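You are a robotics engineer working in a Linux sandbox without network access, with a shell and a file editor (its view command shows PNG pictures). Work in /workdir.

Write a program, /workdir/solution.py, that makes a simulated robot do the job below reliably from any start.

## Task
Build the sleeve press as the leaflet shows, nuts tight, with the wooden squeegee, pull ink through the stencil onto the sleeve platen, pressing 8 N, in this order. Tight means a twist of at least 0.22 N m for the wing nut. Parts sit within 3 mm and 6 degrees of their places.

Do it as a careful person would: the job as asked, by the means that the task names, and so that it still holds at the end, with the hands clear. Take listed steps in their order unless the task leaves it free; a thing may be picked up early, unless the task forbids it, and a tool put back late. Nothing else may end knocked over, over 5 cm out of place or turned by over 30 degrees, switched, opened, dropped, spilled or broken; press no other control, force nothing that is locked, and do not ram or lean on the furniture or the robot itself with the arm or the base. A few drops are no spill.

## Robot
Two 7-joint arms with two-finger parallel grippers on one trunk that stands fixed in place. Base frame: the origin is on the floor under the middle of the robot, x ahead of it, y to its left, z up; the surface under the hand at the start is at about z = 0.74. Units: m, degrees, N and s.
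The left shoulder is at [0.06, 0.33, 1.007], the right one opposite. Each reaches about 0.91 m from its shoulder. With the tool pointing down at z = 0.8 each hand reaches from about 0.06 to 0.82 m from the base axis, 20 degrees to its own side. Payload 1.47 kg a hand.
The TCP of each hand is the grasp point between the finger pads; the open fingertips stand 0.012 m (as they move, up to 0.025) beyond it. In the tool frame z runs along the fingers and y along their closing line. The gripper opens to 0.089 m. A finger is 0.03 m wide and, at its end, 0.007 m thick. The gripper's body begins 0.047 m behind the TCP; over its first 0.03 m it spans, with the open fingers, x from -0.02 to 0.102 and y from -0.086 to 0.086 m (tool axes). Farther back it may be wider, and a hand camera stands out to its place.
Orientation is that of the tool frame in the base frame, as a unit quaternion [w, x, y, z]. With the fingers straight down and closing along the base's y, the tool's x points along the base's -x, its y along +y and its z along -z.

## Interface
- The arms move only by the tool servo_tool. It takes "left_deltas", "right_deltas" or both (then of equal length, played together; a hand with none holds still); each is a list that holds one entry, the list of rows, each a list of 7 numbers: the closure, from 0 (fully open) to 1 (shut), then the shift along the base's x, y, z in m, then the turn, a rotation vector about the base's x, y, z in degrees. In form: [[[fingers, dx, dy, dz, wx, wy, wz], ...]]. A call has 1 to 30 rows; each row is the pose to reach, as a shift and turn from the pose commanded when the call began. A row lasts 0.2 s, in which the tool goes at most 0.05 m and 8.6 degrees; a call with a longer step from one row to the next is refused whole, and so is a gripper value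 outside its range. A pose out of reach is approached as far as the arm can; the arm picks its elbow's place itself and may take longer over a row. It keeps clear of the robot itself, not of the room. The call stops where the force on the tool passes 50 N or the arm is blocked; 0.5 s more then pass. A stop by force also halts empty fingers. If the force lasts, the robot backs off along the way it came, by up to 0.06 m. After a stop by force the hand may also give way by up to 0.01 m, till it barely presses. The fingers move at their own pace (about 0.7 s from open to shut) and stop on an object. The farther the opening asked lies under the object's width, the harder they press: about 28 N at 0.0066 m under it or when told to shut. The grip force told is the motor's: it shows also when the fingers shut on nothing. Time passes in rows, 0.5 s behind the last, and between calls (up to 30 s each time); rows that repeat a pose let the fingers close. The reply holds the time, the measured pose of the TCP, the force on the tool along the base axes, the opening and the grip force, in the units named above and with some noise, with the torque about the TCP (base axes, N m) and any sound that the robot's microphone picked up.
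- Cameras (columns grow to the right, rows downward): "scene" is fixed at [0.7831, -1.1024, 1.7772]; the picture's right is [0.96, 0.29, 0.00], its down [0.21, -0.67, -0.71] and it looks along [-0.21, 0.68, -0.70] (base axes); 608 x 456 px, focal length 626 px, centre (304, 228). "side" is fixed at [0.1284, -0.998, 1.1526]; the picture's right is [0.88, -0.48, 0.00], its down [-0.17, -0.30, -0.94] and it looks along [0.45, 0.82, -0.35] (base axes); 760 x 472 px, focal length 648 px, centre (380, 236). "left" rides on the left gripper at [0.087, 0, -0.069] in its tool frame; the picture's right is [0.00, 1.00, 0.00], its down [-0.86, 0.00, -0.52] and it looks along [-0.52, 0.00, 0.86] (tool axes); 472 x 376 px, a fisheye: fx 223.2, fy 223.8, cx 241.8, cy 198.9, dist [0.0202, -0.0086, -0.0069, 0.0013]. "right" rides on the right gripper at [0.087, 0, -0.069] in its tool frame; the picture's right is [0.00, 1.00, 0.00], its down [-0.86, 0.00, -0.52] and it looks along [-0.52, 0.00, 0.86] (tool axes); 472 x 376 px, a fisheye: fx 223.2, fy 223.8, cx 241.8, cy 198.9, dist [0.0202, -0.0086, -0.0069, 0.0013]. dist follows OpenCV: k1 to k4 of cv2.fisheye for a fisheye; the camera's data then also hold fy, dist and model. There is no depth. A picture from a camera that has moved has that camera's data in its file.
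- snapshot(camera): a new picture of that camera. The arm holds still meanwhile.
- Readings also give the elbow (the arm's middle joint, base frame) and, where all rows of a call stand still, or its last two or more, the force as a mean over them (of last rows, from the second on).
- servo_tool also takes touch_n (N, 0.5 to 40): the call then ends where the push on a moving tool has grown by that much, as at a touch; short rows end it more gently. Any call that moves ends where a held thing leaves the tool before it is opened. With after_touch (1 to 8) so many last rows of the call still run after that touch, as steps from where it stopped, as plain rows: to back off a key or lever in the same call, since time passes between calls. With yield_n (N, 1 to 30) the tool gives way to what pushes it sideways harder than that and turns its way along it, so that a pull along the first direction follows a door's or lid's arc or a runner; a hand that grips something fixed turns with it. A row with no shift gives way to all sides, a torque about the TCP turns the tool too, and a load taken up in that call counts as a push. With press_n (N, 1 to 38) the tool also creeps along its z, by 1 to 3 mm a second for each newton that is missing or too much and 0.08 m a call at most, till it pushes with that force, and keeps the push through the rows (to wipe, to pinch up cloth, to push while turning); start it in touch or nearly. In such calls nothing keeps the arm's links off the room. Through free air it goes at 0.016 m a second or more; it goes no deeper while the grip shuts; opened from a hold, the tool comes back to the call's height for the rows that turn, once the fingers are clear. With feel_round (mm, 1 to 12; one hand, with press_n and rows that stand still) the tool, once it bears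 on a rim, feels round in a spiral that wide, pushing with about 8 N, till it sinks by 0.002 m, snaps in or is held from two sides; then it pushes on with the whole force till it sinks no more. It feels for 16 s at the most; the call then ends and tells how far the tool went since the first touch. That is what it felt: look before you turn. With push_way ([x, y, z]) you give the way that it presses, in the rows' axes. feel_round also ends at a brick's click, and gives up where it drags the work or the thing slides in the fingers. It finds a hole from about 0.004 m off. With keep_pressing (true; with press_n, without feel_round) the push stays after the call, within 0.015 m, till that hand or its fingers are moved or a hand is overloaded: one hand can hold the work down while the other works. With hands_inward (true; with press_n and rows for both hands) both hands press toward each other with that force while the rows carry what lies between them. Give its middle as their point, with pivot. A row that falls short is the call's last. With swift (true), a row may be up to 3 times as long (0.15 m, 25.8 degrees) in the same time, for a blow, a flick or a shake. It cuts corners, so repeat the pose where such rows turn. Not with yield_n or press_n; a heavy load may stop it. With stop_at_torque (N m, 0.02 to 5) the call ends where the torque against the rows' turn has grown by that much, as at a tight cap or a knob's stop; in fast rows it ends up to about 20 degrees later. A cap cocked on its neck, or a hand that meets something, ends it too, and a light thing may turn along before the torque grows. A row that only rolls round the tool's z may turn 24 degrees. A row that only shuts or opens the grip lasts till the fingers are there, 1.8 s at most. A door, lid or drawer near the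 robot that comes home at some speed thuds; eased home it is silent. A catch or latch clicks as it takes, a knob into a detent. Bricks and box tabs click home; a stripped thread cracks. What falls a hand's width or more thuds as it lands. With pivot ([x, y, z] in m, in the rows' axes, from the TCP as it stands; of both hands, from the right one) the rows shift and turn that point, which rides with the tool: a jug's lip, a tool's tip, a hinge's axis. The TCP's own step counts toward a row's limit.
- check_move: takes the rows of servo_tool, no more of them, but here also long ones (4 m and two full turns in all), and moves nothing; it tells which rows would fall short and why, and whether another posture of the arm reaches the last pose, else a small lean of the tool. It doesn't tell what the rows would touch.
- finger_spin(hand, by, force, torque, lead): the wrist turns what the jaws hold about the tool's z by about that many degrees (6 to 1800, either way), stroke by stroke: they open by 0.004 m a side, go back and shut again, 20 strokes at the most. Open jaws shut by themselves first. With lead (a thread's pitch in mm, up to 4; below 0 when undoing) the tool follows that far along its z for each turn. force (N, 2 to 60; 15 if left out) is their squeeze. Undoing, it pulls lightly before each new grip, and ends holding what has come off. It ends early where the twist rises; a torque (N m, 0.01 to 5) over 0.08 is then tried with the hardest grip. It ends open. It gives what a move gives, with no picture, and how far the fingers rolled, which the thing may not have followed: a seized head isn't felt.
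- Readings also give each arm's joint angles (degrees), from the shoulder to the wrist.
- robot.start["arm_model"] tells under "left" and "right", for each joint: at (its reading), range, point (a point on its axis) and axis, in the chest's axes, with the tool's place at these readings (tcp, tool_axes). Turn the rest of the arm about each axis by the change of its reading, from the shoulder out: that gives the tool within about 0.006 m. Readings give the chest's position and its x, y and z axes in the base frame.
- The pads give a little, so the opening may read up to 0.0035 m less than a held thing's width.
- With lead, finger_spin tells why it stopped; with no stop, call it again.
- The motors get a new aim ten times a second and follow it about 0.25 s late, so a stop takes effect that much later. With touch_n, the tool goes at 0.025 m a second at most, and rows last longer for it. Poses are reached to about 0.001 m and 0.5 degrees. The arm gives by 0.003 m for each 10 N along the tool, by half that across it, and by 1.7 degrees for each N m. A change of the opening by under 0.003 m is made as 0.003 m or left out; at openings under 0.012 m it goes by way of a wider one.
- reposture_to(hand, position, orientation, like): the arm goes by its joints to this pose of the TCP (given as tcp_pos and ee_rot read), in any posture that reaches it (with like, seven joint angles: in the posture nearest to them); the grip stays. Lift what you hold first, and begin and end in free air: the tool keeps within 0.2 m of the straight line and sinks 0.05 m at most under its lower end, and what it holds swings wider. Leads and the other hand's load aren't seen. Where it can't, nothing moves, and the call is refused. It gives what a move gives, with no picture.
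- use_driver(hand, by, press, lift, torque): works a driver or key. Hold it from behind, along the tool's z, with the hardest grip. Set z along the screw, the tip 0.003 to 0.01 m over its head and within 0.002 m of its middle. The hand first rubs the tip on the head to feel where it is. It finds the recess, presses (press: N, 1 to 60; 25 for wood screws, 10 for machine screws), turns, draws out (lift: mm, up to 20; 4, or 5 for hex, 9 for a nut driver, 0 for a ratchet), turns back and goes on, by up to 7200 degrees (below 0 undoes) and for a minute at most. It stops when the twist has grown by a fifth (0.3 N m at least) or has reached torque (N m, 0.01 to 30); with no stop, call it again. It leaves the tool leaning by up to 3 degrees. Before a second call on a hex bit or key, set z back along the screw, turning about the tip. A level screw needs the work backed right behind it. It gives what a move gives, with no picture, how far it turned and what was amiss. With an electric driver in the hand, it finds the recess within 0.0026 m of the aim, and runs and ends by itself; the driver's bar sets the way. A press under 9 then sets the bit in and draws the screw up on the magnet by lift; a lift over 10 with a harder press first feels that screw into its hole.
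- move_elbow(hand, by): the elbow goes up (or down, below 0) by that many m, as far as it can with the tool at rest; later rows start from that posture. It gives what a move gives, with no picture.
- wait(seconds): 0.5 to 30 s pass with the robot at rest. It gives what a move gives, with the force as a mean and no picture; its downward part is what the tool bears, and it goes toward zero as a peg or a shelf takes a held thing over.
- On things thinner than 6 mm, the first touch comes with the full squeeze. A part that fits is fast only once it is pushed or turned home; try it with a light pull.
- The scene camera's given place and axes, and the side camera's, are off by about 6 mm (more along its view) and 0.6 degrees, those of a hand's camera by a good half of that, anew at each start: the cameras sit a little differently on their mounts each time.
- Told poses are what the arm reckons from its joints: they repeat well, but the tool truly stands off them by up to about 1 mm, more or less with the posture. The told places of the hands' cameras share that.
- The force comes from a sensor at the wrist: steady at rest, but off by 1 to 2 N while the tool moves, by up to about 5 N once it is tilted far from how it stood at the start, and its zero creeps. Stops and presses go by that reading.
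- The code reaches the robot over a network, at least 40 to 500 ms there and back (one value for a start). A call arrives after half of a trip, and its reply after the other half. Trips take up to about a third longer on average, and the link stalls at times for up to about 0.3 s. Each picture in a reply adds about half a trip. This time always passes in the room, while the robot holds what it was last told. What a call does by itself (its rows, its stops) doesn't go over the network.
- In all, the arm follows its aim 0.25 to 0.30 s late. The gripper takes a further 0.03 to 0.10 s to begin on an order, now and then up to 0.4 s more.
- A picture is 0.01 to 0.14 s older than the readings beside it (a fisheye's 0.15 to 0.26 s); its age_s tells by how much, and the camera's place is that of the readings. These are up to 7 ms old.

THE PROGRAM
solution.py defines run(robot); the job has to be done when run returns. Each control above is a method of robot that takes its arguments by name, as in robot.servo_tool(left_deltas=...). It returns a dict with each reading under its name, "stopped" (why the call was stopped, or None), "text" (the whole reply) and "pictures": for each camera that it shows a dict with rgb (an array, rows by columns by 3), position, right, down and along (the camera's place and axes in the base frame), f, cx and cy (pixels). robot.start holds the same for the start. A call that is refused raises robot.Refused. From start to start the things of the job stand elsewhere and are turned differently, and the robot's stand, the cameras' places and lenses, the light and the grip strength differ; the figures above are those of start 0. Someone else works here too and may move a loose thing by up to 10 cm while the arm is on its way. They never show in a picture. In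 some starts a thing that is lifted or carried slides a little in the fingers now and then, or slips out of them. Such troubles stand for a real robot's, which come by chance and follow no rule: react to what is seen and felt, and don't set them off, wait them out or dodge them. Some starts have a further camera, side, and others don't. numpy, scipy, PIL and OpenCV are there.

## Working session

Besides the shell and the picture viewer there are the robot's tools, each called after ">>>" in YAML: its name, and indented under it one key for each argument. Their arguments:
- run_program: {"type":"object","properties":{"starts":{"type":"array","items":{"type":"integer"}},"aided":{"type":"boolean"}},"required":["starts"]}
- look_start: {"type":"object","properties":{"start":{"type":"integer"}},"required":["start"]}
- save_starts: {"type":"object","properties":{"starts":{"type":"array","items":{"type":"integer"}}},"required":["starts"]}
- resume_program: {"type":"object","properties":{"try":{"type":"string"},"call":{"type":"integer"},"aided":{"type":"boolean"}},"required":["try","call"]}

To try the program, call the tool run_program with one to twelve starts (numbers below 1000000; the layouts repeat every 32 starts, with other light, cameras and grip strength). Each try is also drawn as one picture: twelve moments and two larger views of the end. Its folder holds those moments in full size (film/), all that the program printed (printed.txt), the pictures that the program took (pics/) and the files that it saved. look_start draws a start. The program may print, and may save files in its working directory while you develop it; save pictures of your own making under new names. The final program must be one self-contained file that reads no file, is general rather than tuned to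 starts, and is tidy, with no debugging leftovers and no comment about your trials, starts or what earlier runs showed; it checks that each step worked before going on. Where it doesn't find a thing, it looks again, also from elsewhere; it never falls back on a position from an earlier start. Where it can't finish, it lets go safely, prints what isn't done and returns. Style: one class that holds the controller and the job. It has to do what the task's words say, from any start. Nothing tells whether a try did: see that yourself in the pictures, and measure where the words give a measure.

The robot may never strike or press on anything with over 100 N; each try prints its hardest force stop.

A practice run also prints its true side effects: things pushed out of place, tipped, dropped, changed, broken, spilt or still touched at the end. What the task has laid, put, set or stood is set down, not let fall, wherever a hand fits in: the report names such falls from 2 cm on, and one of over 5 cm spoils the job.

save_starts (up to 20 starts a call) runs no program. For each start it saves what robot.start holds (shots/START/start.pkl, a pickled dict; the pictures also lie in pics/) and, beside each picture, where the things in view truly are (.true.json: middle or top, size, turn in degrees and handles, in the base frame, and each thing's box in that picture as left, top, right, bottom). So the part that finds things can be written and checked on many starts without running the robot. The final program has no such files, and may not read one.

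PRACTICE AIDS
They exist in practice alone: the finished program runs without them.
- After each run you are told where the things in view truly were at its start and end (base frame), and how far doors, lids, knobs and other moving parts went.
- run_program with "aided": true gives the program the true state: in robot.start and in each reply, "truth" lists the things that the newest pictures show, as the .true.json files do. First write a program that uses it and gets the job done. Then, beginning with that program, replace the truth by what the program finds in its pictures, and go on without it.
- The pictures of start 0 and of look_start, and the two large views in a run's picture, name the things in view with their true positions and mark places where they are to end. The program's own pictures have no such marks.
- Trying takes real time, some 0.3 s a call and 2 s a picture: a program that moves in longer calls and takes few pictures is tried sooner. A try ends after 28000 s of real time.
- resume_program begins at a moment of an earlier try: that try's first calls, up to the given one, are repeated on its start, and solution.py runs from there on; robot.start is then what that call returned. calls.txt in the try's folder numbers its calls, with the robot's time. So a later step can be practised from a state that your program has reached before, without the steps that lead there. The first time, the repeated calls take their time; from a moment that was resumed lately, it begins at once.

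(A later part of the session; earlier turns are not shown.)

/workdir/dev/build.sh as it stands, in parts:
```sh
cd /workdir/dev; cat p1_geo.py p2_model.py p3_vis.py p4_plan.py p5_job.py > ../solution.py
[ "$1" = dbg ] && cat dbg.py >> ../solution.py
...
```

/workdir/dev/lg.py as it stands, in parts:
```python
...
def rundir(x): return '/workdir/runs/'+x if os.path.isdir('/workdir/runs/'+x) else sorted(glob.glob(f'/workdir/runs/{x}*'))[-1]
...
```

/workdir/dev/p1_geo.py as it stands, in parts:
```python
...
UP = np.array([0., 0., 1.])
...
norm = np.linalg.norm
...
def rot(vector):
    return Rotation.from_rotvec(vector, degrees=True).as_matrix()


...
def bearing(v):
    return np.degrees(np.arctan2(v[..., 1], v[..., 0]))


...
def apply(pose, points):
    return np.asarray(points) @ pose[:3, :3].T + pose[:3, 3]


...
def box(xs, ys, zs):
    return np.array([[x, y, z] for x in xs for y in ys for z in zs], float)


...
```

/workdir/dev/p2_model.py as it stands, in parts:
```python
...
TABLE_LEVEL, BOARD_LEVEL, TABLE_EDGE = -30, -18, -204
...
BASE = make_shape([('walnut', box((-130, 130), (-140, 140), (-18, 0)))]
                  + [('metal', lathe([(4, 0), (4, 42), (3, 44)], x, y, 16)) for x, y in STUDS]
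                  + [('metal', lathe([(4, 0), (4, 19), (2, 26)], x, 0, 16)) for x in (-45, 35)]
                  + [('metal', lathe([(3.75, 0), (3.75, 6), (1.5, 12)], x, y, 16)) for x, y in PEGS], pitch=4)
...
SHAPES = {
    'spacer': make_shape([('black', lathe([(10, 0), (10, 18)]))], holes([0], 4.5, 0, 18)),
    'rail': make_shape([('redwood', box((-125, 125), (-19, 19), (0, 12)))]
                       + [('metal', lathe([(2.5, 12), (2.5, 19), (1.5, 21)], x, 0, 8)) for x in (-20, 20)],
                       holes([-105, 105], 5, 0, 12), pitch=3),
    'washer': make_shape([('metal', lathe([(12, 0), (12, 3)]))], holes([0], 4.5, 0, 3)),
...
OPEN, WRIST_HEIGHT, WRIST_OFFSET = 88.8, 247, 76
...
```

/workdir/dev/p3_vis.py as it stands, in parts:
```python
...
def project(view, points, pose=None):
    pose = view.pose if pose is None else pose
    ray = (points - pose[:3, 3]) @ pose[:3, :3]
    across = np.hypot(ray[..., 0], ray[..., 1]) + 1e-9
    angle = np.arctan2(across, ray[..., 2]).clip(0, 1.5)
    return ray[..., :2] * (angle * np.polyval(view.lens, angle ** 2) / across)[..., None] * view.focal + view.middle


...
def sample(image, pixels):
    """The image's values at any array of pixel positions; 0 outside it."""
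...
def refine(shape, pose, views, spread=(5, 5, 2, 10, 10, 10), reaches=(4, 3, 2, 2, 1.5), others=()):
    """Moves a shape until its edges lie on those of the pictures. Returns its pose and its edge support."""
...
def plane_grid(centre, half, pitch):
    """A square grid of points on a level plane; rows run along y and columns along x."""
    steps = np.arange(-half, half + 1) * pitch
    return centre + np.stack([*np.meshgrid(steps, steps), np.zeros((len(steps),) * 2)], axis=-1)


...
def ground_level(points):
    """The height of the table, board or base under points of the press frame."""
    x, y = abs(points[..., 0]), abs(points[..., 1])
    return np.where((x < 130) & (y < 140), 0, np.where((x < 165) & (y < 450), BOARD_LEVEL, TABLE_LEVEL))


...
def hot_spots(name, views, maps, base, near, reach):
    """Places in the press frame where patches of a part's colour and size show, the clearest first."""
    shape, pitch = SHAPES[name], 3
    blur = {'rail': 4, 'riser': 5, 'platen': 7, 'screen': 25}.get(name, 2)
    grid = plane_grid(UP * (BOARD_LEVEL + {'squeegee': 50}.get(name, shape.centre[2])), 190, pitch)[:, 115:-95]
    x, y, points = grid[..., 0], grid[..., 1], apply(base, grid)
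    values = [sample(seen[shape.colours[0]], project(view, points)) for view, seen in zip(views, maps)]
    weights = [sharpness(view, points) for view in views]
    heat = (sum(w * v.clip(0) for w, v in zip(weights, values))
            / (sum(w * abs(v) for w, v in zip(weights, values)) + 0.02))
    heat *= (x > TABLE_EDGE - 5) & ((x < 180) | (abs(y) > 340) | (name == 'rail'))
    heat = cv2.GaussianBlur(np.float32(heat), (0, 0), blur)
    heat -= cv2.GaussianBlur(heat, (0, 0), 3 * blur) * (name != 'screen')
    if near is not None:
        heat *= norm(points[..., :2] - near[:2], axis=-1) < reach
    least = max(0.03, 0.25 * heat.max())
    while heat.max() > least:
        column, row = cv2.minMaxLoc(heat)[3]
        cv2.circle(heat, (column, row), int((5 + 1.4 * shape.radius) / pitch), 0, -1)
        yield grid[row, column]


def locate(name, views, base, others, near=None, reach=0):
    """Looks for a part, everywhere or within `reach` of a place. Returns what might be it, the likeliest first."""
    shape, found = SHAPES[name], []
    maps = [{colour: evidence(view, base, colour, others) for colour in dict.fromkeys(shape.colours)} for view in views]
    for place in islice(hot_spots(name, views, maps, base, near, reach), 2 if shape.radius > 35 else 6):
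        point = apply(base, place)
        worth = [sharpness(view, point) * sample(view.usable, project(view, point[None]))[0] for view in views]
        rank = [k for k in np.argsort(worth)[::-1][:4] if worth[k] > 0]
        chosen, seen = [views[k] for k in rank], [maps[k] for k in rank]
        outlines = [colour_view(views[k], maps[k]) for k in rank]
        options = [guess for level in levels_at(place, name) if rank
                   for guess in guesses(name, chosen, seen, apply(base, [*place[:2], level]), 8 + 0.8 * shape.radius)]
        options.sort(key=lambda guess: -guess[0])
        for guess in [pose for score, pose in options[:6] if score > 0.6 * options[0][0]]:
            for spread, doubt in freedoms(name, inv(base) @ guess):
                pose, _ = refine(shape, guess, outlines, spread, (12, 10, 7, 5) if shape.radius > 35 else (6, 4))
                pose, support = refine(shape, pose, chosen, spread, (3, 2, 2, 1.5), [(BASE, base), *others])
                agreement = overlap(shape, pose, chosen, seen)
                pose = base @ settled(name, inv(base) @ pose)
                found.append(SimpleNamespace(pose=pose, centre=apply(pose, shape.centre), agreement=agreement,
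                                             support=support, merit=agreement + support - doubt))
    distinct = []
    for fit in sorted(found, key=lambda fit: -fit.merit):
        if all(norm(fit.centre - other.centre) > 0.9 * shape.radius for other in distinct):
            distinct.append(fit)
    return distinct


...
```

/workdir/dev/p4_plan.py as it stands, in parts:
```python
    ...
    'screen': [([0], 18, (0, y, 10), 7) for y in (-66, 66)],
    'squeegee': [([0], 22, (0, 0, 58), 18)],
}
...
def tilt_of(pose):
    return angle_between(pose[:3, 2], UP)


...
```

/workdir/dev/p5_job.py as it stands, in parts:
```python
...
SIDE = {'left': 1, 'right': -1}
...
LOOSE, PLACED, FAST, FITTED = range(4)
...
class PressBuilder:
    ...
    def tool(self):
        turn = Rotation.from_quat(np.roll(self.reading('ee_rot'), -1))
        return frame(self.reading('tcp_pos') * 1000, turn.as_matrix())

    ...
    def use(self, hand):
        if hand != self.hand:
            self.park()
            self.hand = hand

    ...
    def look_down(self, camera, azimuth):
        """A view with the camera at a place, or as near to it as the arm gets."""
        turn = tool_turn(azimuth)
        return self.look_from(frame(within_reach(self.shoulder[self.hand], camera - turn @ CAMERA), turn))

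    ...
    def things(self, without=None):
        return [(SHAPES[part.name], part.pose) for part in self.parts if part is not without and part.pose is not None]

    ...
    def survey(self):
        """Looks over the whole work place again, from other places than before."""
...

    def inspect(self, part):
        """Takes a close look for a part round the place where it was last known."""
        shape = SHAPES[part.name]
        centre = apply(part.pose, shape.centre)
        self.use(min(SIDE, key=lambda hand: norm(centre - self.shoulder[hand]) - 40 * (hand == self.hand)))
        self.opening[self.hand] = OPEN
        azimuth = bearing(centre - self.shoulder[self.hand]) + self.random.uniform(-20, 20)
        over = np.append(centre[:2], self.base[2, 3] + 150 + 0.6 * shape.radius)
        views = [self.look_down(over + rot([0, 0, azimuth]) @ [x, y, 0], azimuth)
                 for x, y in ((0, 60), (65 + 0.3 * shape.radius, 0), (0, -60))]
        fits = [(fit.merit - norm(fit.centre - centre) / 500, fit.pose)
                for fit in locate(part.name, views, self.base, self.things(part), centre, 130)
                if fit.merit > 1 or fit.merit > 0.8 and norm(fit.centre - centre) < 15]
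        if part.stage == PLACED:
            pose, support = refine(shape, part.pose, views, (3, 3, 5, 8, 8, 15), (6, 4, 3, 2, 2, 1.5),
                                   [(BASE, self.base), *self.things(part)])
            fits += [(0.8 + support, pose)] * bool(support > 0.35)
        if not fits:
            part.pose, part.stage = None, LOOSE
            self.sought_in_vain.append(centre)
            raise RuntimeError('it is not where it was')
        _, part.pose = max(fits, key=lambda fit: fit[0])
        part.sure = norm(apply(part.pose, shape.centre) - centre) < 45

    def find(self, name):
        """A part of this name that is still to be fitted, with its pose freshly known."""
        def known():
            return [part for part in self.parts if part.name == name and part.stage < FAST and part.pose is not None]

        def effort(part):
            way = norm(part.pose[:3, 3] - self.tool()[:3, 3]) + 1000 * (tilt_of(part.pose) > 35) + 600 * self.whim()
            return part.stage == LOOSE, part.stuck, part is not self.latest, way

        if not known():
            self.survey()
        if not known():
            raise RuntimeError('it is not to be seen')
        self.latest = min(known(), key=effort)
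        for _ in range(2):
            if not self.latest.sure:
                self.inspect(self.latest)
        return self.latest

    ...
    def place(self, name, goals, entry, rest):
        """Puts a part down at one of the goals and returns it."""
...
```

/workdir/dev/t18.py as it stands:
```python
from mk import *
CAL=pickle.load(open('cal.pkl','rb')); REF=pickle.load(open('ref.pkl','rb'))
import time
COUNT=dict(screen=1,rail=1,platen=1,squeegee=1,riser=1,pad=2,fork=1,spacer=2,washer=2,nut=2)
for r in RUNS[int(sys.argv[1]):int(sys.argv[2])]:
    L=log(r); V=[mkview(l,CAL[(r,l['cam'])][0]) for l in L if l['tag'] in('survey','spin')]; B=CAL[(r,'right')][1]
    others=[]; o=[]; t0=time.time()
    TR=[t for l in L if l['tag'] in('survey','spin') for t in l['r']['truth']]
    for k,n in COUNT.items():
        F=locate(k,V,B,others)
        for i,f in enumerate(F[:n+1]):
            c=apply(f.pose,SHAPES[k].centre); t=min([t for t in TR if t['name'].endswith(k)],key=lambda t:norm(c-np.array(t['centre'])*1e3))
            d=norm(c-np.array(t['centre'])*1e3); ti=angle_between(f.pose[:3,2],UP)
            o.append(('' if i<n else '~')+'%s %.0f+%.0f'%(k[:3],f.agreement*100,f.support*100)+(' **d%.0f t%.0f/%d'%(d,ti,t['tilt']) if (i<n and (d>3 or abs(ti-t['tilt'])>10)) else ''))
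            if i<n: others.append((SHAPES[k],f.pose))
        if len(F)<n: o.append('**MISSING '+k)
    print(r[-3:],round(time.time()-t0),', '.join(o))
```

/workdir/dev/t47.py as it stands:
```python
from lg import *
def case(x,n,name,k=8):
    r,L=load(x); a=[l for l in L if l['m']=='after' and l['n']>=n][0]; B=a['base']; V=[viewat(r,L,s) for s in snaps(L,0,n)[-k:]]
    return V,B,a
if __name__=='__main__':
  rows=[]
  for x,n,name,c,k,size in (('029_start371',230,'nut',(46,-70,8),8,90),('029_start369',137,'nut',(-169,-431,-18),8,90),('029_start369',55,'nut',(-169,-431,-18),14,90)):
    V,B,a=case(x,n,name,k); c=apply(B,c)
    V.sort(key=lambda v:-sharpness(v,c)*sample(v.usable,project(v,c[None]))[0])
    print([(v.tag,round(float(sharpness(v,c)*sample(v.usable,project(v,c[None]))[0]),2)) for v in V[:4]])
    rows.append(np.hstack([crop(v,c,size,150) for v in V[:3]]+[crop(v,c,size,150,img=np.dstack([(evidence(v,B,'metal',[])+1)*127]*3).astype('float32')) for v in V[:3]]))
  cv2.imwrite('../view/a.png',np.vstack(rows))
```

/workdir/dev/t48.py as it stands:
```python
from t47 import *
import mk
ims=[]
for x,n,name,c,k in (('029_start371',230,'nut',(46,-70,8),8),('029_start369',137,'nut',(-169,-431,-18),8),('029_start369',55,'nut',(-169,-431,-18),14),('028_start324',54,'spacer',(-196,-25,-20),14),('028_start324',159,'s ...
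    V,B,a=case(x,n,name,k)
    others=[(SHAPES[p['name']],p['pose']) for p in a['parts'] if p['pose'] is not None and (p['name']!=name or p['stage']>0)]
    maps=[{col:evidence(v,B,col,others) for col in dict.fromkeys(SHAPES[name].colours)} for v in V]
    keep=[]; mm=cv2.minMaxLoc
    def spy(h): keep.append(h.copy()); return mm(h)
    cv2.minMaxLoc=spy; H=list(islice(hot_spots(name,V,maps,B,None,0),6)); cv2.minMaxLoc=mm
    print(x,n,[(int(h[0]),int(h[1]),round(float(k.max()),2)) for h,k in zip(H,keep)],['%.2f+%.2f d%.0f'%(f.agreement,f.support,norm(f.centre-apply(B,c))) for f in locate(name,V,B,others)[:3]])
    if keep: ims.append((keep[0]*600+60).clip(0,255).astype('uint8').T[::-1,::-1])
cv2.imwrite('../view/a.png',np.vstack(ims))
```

```bash
cd /workdir/dev; cat > sub.py <<'EOF'
def sub(f,a,b,n=1):
    s=open(f).read(); assert s.count(a)==n,(f,a,s.count(a)); open(f,'w').write(s.replace(a,b))
def cut(f,a,b,new):
    s=open(f).read(); i=s.index(a); j=s.index(b,i); open(f,'w').write(s[:i]+new+s[j:])
EOF
python - <<'EOF'
from sub import *
f='p3_vis.py'
sub(f,"if score > 0.6 * options[0][0]]:","if score >= options[0][0] - 0.4 * abs(options[0][0])]:")
sub(f,'''    grid = plane_grid(UP * (BOARD_LEVEL + {'squeegee': 50}.get(name, shape.centre[2])), 190, pitch)[:, 115:-95]
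    x, y, points = grid[..., 0], grid[..., 1], apply(base, grid)
    values = [sample(seen[shape.colours[0]], project(view, points)) for view, seen in zip(views, maps)]
''','''    grid = plane_grid(UP * shape.centre[2], 190, pitch)[:, 115:-95]
    grid[..., 2] += ground_level(grid)
    x, y, points = grid[..., 0], grid[..., 1], apply(base, grid)
    colours = shape.colours[:2 if name == 'squeegee' else 1]
    values = [np.max([sample(seen[colour], project(view, points)) for colour in colours], axis=0)
              for view, seen in zip(views, maps)]
''')
sub('p4_plan.py',"'squeegee': [([0], 22, (0, 0, 58), 18)],","'squeegee': [([0], 22, (0, 0, 50), 18)],")
f='p5_job.py'
cut(f,'    def inspect(self, part):','    def find(self, name):','''    def close_look(self, part, centre):
        """Looks for a part from close by round a place. Returns the poses that fit, with their merits."""
        shape = SHAPES[part.name]
        self.use(min(SIDE, key=lambda hand: norm(centre - self.shoulder[hand]) - 40 * (hand == self.hand)))
        self.opening[self.hand] = OPEN
        azimuth = bearing(centre - self.shoulder[self.hand]) + self.random.uniform(-20, 20)
        over = np.append(centre[:2], self.base[2, 3] + 150 + 0.6 * shape.radius)
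        views = [self.look_down(over + rot([0, 0, azimuth]) @ [x, y, 0], azimuth)
                 for x, y in ((0, 60), (65 + 0.3 * shape.radius, 0), (0, -60))]
        fits = [(fit.merit - norm(fit.centre - centre) / 500, fit.pose)
                for fit in locate(part.name, views, self.base, self.things(part), centre, 130)
                if fit.agreement > 0.35 and fit.merit > (0.8 if norm(fit.centre - centre) < 15 else 1)]
        if part.stage == PLACED:
            pose, support = refine(shape, part.pose, views, (3, 3, 5, 8, 8, 15), (6, 4, 3, 2, 2, 1.5),
                                   [(BASE, self.base), *self.things(part)])
            fits += [(0.8 + support, pose)] * bool(support > 0.35)
        return sorted(fits, key=lambda fit: -fit[0])

    def inspect(self, part):
        """Takes a close look for a part round the place where it was last known."""
        shape = SHAPES[part.name]
        centre = apply(part.pose, shape.centre)
        fits = self.close_look(part, centre)
        if not fits:
            part.pose, part.stage = None, LOOSE
            self.sought_in_vain.append(centre)
            raise RuntimeError('it is not where it was')
        part.pose = fits[0][1]
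        part.sure = norm(apply(part.pose, shape.centre) - centre) < 45

    def comb(self, part):
        """Looks closely at one patch of the work place after another until a missing part shows."""
        patches = apply(self.base, box((-125, 60), range(-450, 451, 150), [0]) + self.random.uniform(-30, 30, 3))
        for centre in sorted(patches, key=lambda patch: norm(patch - self.tool()[:3, 3])):
            if fits := self.close_look(part, centre):
                part.pose, part.sure = fits[0][1], False
                return
        raise RuntimeError('it is not to be seen')

''')
sub(f,'''        def known():
            return [part for part in self.parts if part.name == name and part.stage < FAST and part.pose is not None]
''','''        def known():
            return [part for part in sought if part.pose is not None]
''')
sub(f,'''        if not known():
            self.survey()
        if not known():
            raise RuntimeError('it is not to be seen')
''','''        sought = [part for part in self.parts if part.name == name and part.stage < FAST]
        if not known():
            self.survey()
        if not known():
            self.comb(sought[0])
''')
EOF
python t48.py; cat > t49.py <<'EOF'
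from t47 import *
for x in ('029_start356','029_start366','029_start373','029_start354'):
    T=open(rundir(x)+'/trace.txt').read().split('\n'); import re
    ns=[int(re.search(r'#(\d+)',t)[1]) for t in T if 'locate squeegee' in t]
    n0=[int(re.search(r'#(\d+)',t)[1]) for t in T if 'put_away' in t][0]; ns=[n for n in ns if n>n0][:2]
    for n,k in zip(ns,(3,8)):
        V,B,a=case(x,n,'squeegee',k); t=[t for v in V for t in v.truth if 'squeegee' in t['name']][0]; c=np.array(t['centre'])*1e3
        others=[(SHAPES[p['name']],p['pose']) for p in a['parts'] if p['pose'] is not None and p['name']!='squeegee']
        print(x,n,t['tilt'],['%.2f+%.2f d%.0f t%.0f'%(f.agreement,f.support,norm(f.centre-c),tilt_of(f.pose)) for f in locate('squeegee',V,B,others,*((c+20,130) if k==3 else ()))[:3]])
EOF
python t49.py
```

```text
029_start371 230 [(48, -69, 0.37), (-162, -570, 0.2), (174, -498, 0.18), (162, 270, 0.17), (219, 522, 0.16), (162, 423, 0.14)] ['0.40+0.68 d2', '0.01+0.49 d481', '0.00+0.32 d379']
029_start369 137 [(-165, -423, 0.36), (-162, -570, 0.25), (174, -498, 0.18), (162, 402, 0.17), (-162, -249, 0.17), (219, 522, 0.14)] ['0.43+0.58 d2', '0.08+0.56 d891', '0.02+0.31 d153']
029_start369 55 [(-57, 417, 0.44), (63, -366, 0.42), (-60, 375, 0.42), (-78, -414, 0.41), (135, 420, 0.4), (63, -420, 0.4)] ['0.84+0.68 d104', '0.49+0.42 d241', '0.50+0.39 d236']
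028_start324 54 [(-126, -324, 0.59), (-63, -192, 0.41), (63, -192, 0.41), (-66, -225, 0.4), (-192, -24, 0.4), (63, -225, 0.4)] ['0.76+0.77 d307', '0.58+0.36 d329', '0.61+0.31 d214']
028_start324 159 [(-192, -24, 0.3)] ['0.40+0.39 d3']
029_start356 227 90 ['0.93+0.53 d1 t90', '0.92+0.37 d52 t90']
029_start356 244 90 ['0.86+0.38 d52 t90', '0.82+0.40 d1 t90']
029_start366 205 90 ['0.91+0.56 d0 t90', '0.87+0.41 d51 t90']
029_start366 222 90 ['0.84+0.55 d1 t90', '0.88+0.45 d51 t90']
029_start373 237 90 ['0.86+0.46 d1 t90', '0.88+0.37 d51 t90']
029_start373 254 90 ['0.75+0.45 d1 t90', '0.75+0.38 d52 t90']
029_start354 223 90 ['0.87+0.50 d2 t90', '0.85+0.29 d52 t90']
029_start354 240 90 ['0.84+0.61 d1 t90', '0.84+0.41 d52 t90']
```

```bash
cd /workdir/dev; (python t18.py 0 6 > /tmp/a.txt &  python t18.py 6 12 > /tmp/b.txt; wait); cat /tmp/a.txt /tmp/b.txt | python -c "
import sys,re
for l in sys.stdin:
    p=l.strip().split(', '); print(l[:7],[x for x in p if '**' in x or (x[0]=='~' and sum(map(int,re.findall(r'\d+',x)))>90 and int(re.findall(r'\d+',x)[0])>40) or (x[0]!='~' and sum(map(int,re.findall(r'\d+',x)[-2:]))<115)])"
```

```text
201 13  []
208 15  ['~was 63+56']
218 14  ['~squ 77+42', 'for 92+79 **d4 t0/90', 'spa 95+93 **d13 t0/0', 'spa 92+87 **d14 t0/0', '~spa 88+86', '~was 49+42', 'nut 89+62 **d8 t93/90', '~nut 80+50']
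223 12  []
229 17  ['~was 58+37']
235 15  ['spa 68+67 **d3 t0/90', '~spa 71+51', '~was 48+52']
238 14  ['rai 92+90 **d3 t0/0', '~was 53+57']
243 13  ['~was 67+59', 'nut 85+82 **d6 t135/138', 'nut 59+44 **d9 t22/76']
247 12  ['~rai 58+36', 'squ 88+79 **d13 t0/0', 'spa 64+63 **d1 t0/90', '~was 55+53', 'nut 89+74 **d4 t77/78', 'nut 90+72 **d7 t93/90']
251 15  ['spa 72+63 **d3 t77/90', '~was 55+37', 'nut 83+63 **d9 t86/90', 'nut 75+59 **d12 t91/90', '~nut 78+54']
280 15  ['for 91+76 **d5 t90/90', '~was 69+50']
285 14  ['~spa 67+53', '~was 59+62', 'nut 81+74 **d4 t91/77']
```

```bash
cd /workdir && ls && ls dev && cat dev/variant.py && cat dev/build.sh && wc -l dev/p*.py
```

```text
__pycache__
dev
pics
runs
shots
solution.py
start0
view
X.pkl
bak_p3_028.txt
bak_p4_028.txt
bak_p5_027.txt
bak_p5_028.txt
build.sh
cal.pkl
col.py
data.py
dbg.py
e1.py
e10.py
e11.py
e12.py
e13.py
e14.py
e2.py
e3.py
e4.py
e5.py
e6.py
e7.py
e8.py
e9.py
kin.py
lab.pkl
lg.py
lib0.py
lib1.py
lib2.py
mk.py
mock.py
mont.py
old_p5.txt
p1_geo.py
p2_model.py
p3_vis.py
p4_plan.py
p5_job.py
ref.pkl
sub.py
summ.py
summ2.py
t1.py
t10.py
t11.py
t12.py
t13.py
t14.py
t15.py
t16.py
t17.py
t18.py
t19.py
t2.py
t20.py
t21.py
t21s.py
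t22.py
t23.py
t24.py
t25.py
t26.py
t27.py
t28.py
t3.py
t30.py
t31.py
t32.py
t33.py
t34.py
t4.py
t40.py
t41.py
t42.py
t43.py
t44.py
t45.py
t46.py
t47.py
t48.py
t49.py
t5.py
t6.py
t7.py
t8.py
t9.py
tr.sh
tt.py
variant.py
vis0.py
ATTEMPTS = 7; _CAP = 1300
def _try(self, name, goals):
    place = self.fetch(name, goals); part = self.load.part
    spot = frame((20 + 50 * sum(p.stage == FITTED for p in self.parts) - 100, 95, 0)) if name == 'nut' else None
    if name == 'nut':
        self.put_back(); self.release(); self.rise()
    else:
        self.put_back(); self.release(); self.rise()
    part.stage = FITTED
def _pad(self):
    keep = LYING_HOLDS['pad']; LYING_HOLDS['pad'] = keep[1:]
    try:
        part = self.find('pad'); plan = self.plan(part, [self.base @ frame((-110, 55, 0))])
        self.pick(part, plan.grasp); self.set_down(plan.place); self.inspect(part)
    finally: LYING_HOLDS['pad'] = keep
def _drop(self):
    place = self.fetch('squeegee', [frame((-40, 60, 0), UP * t) for t in (90, 270)])
    self.go_over(place); self.follow([turned_about(shifted(place, UP * 15), place[:3, 3], place[:3, 0] * 15)])
    self.release(); self.rise()
def _work(self):
    steps = [('bearings', self.get_bearings)] + [('nut', _try, self, 'nut', [frame((105, y, 40), UP * t) for y in (-105, 105) for t in range(0, 360, 30)])] * 2
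    if _START % 2: steps += [('pad', _pad, self)]
    if _START % 32 in (2, 4, 14, 21): steps += [('drop', _drop, self), ('away', self.put_away)]
    print([self.persist(*s) for s in steps])
PressBuilder.work = _work
cd /workdir/dev; cat p1_geo.py p2_model.py p3_vis.py p4_plan.py p5_job.py > ../solution.py
[ "$1" = dbg ] && cat dbg.py >> ../solution.py
python -m py_compile ../solution.py && wc -l ../solution.py
  111 dev/p1_geo.py
  155 dev/p2_model.py
  418 dev/p3_vis.py
  280 dev/p4_plan.py
  744 dev/p5_job.py
 1708 total
```

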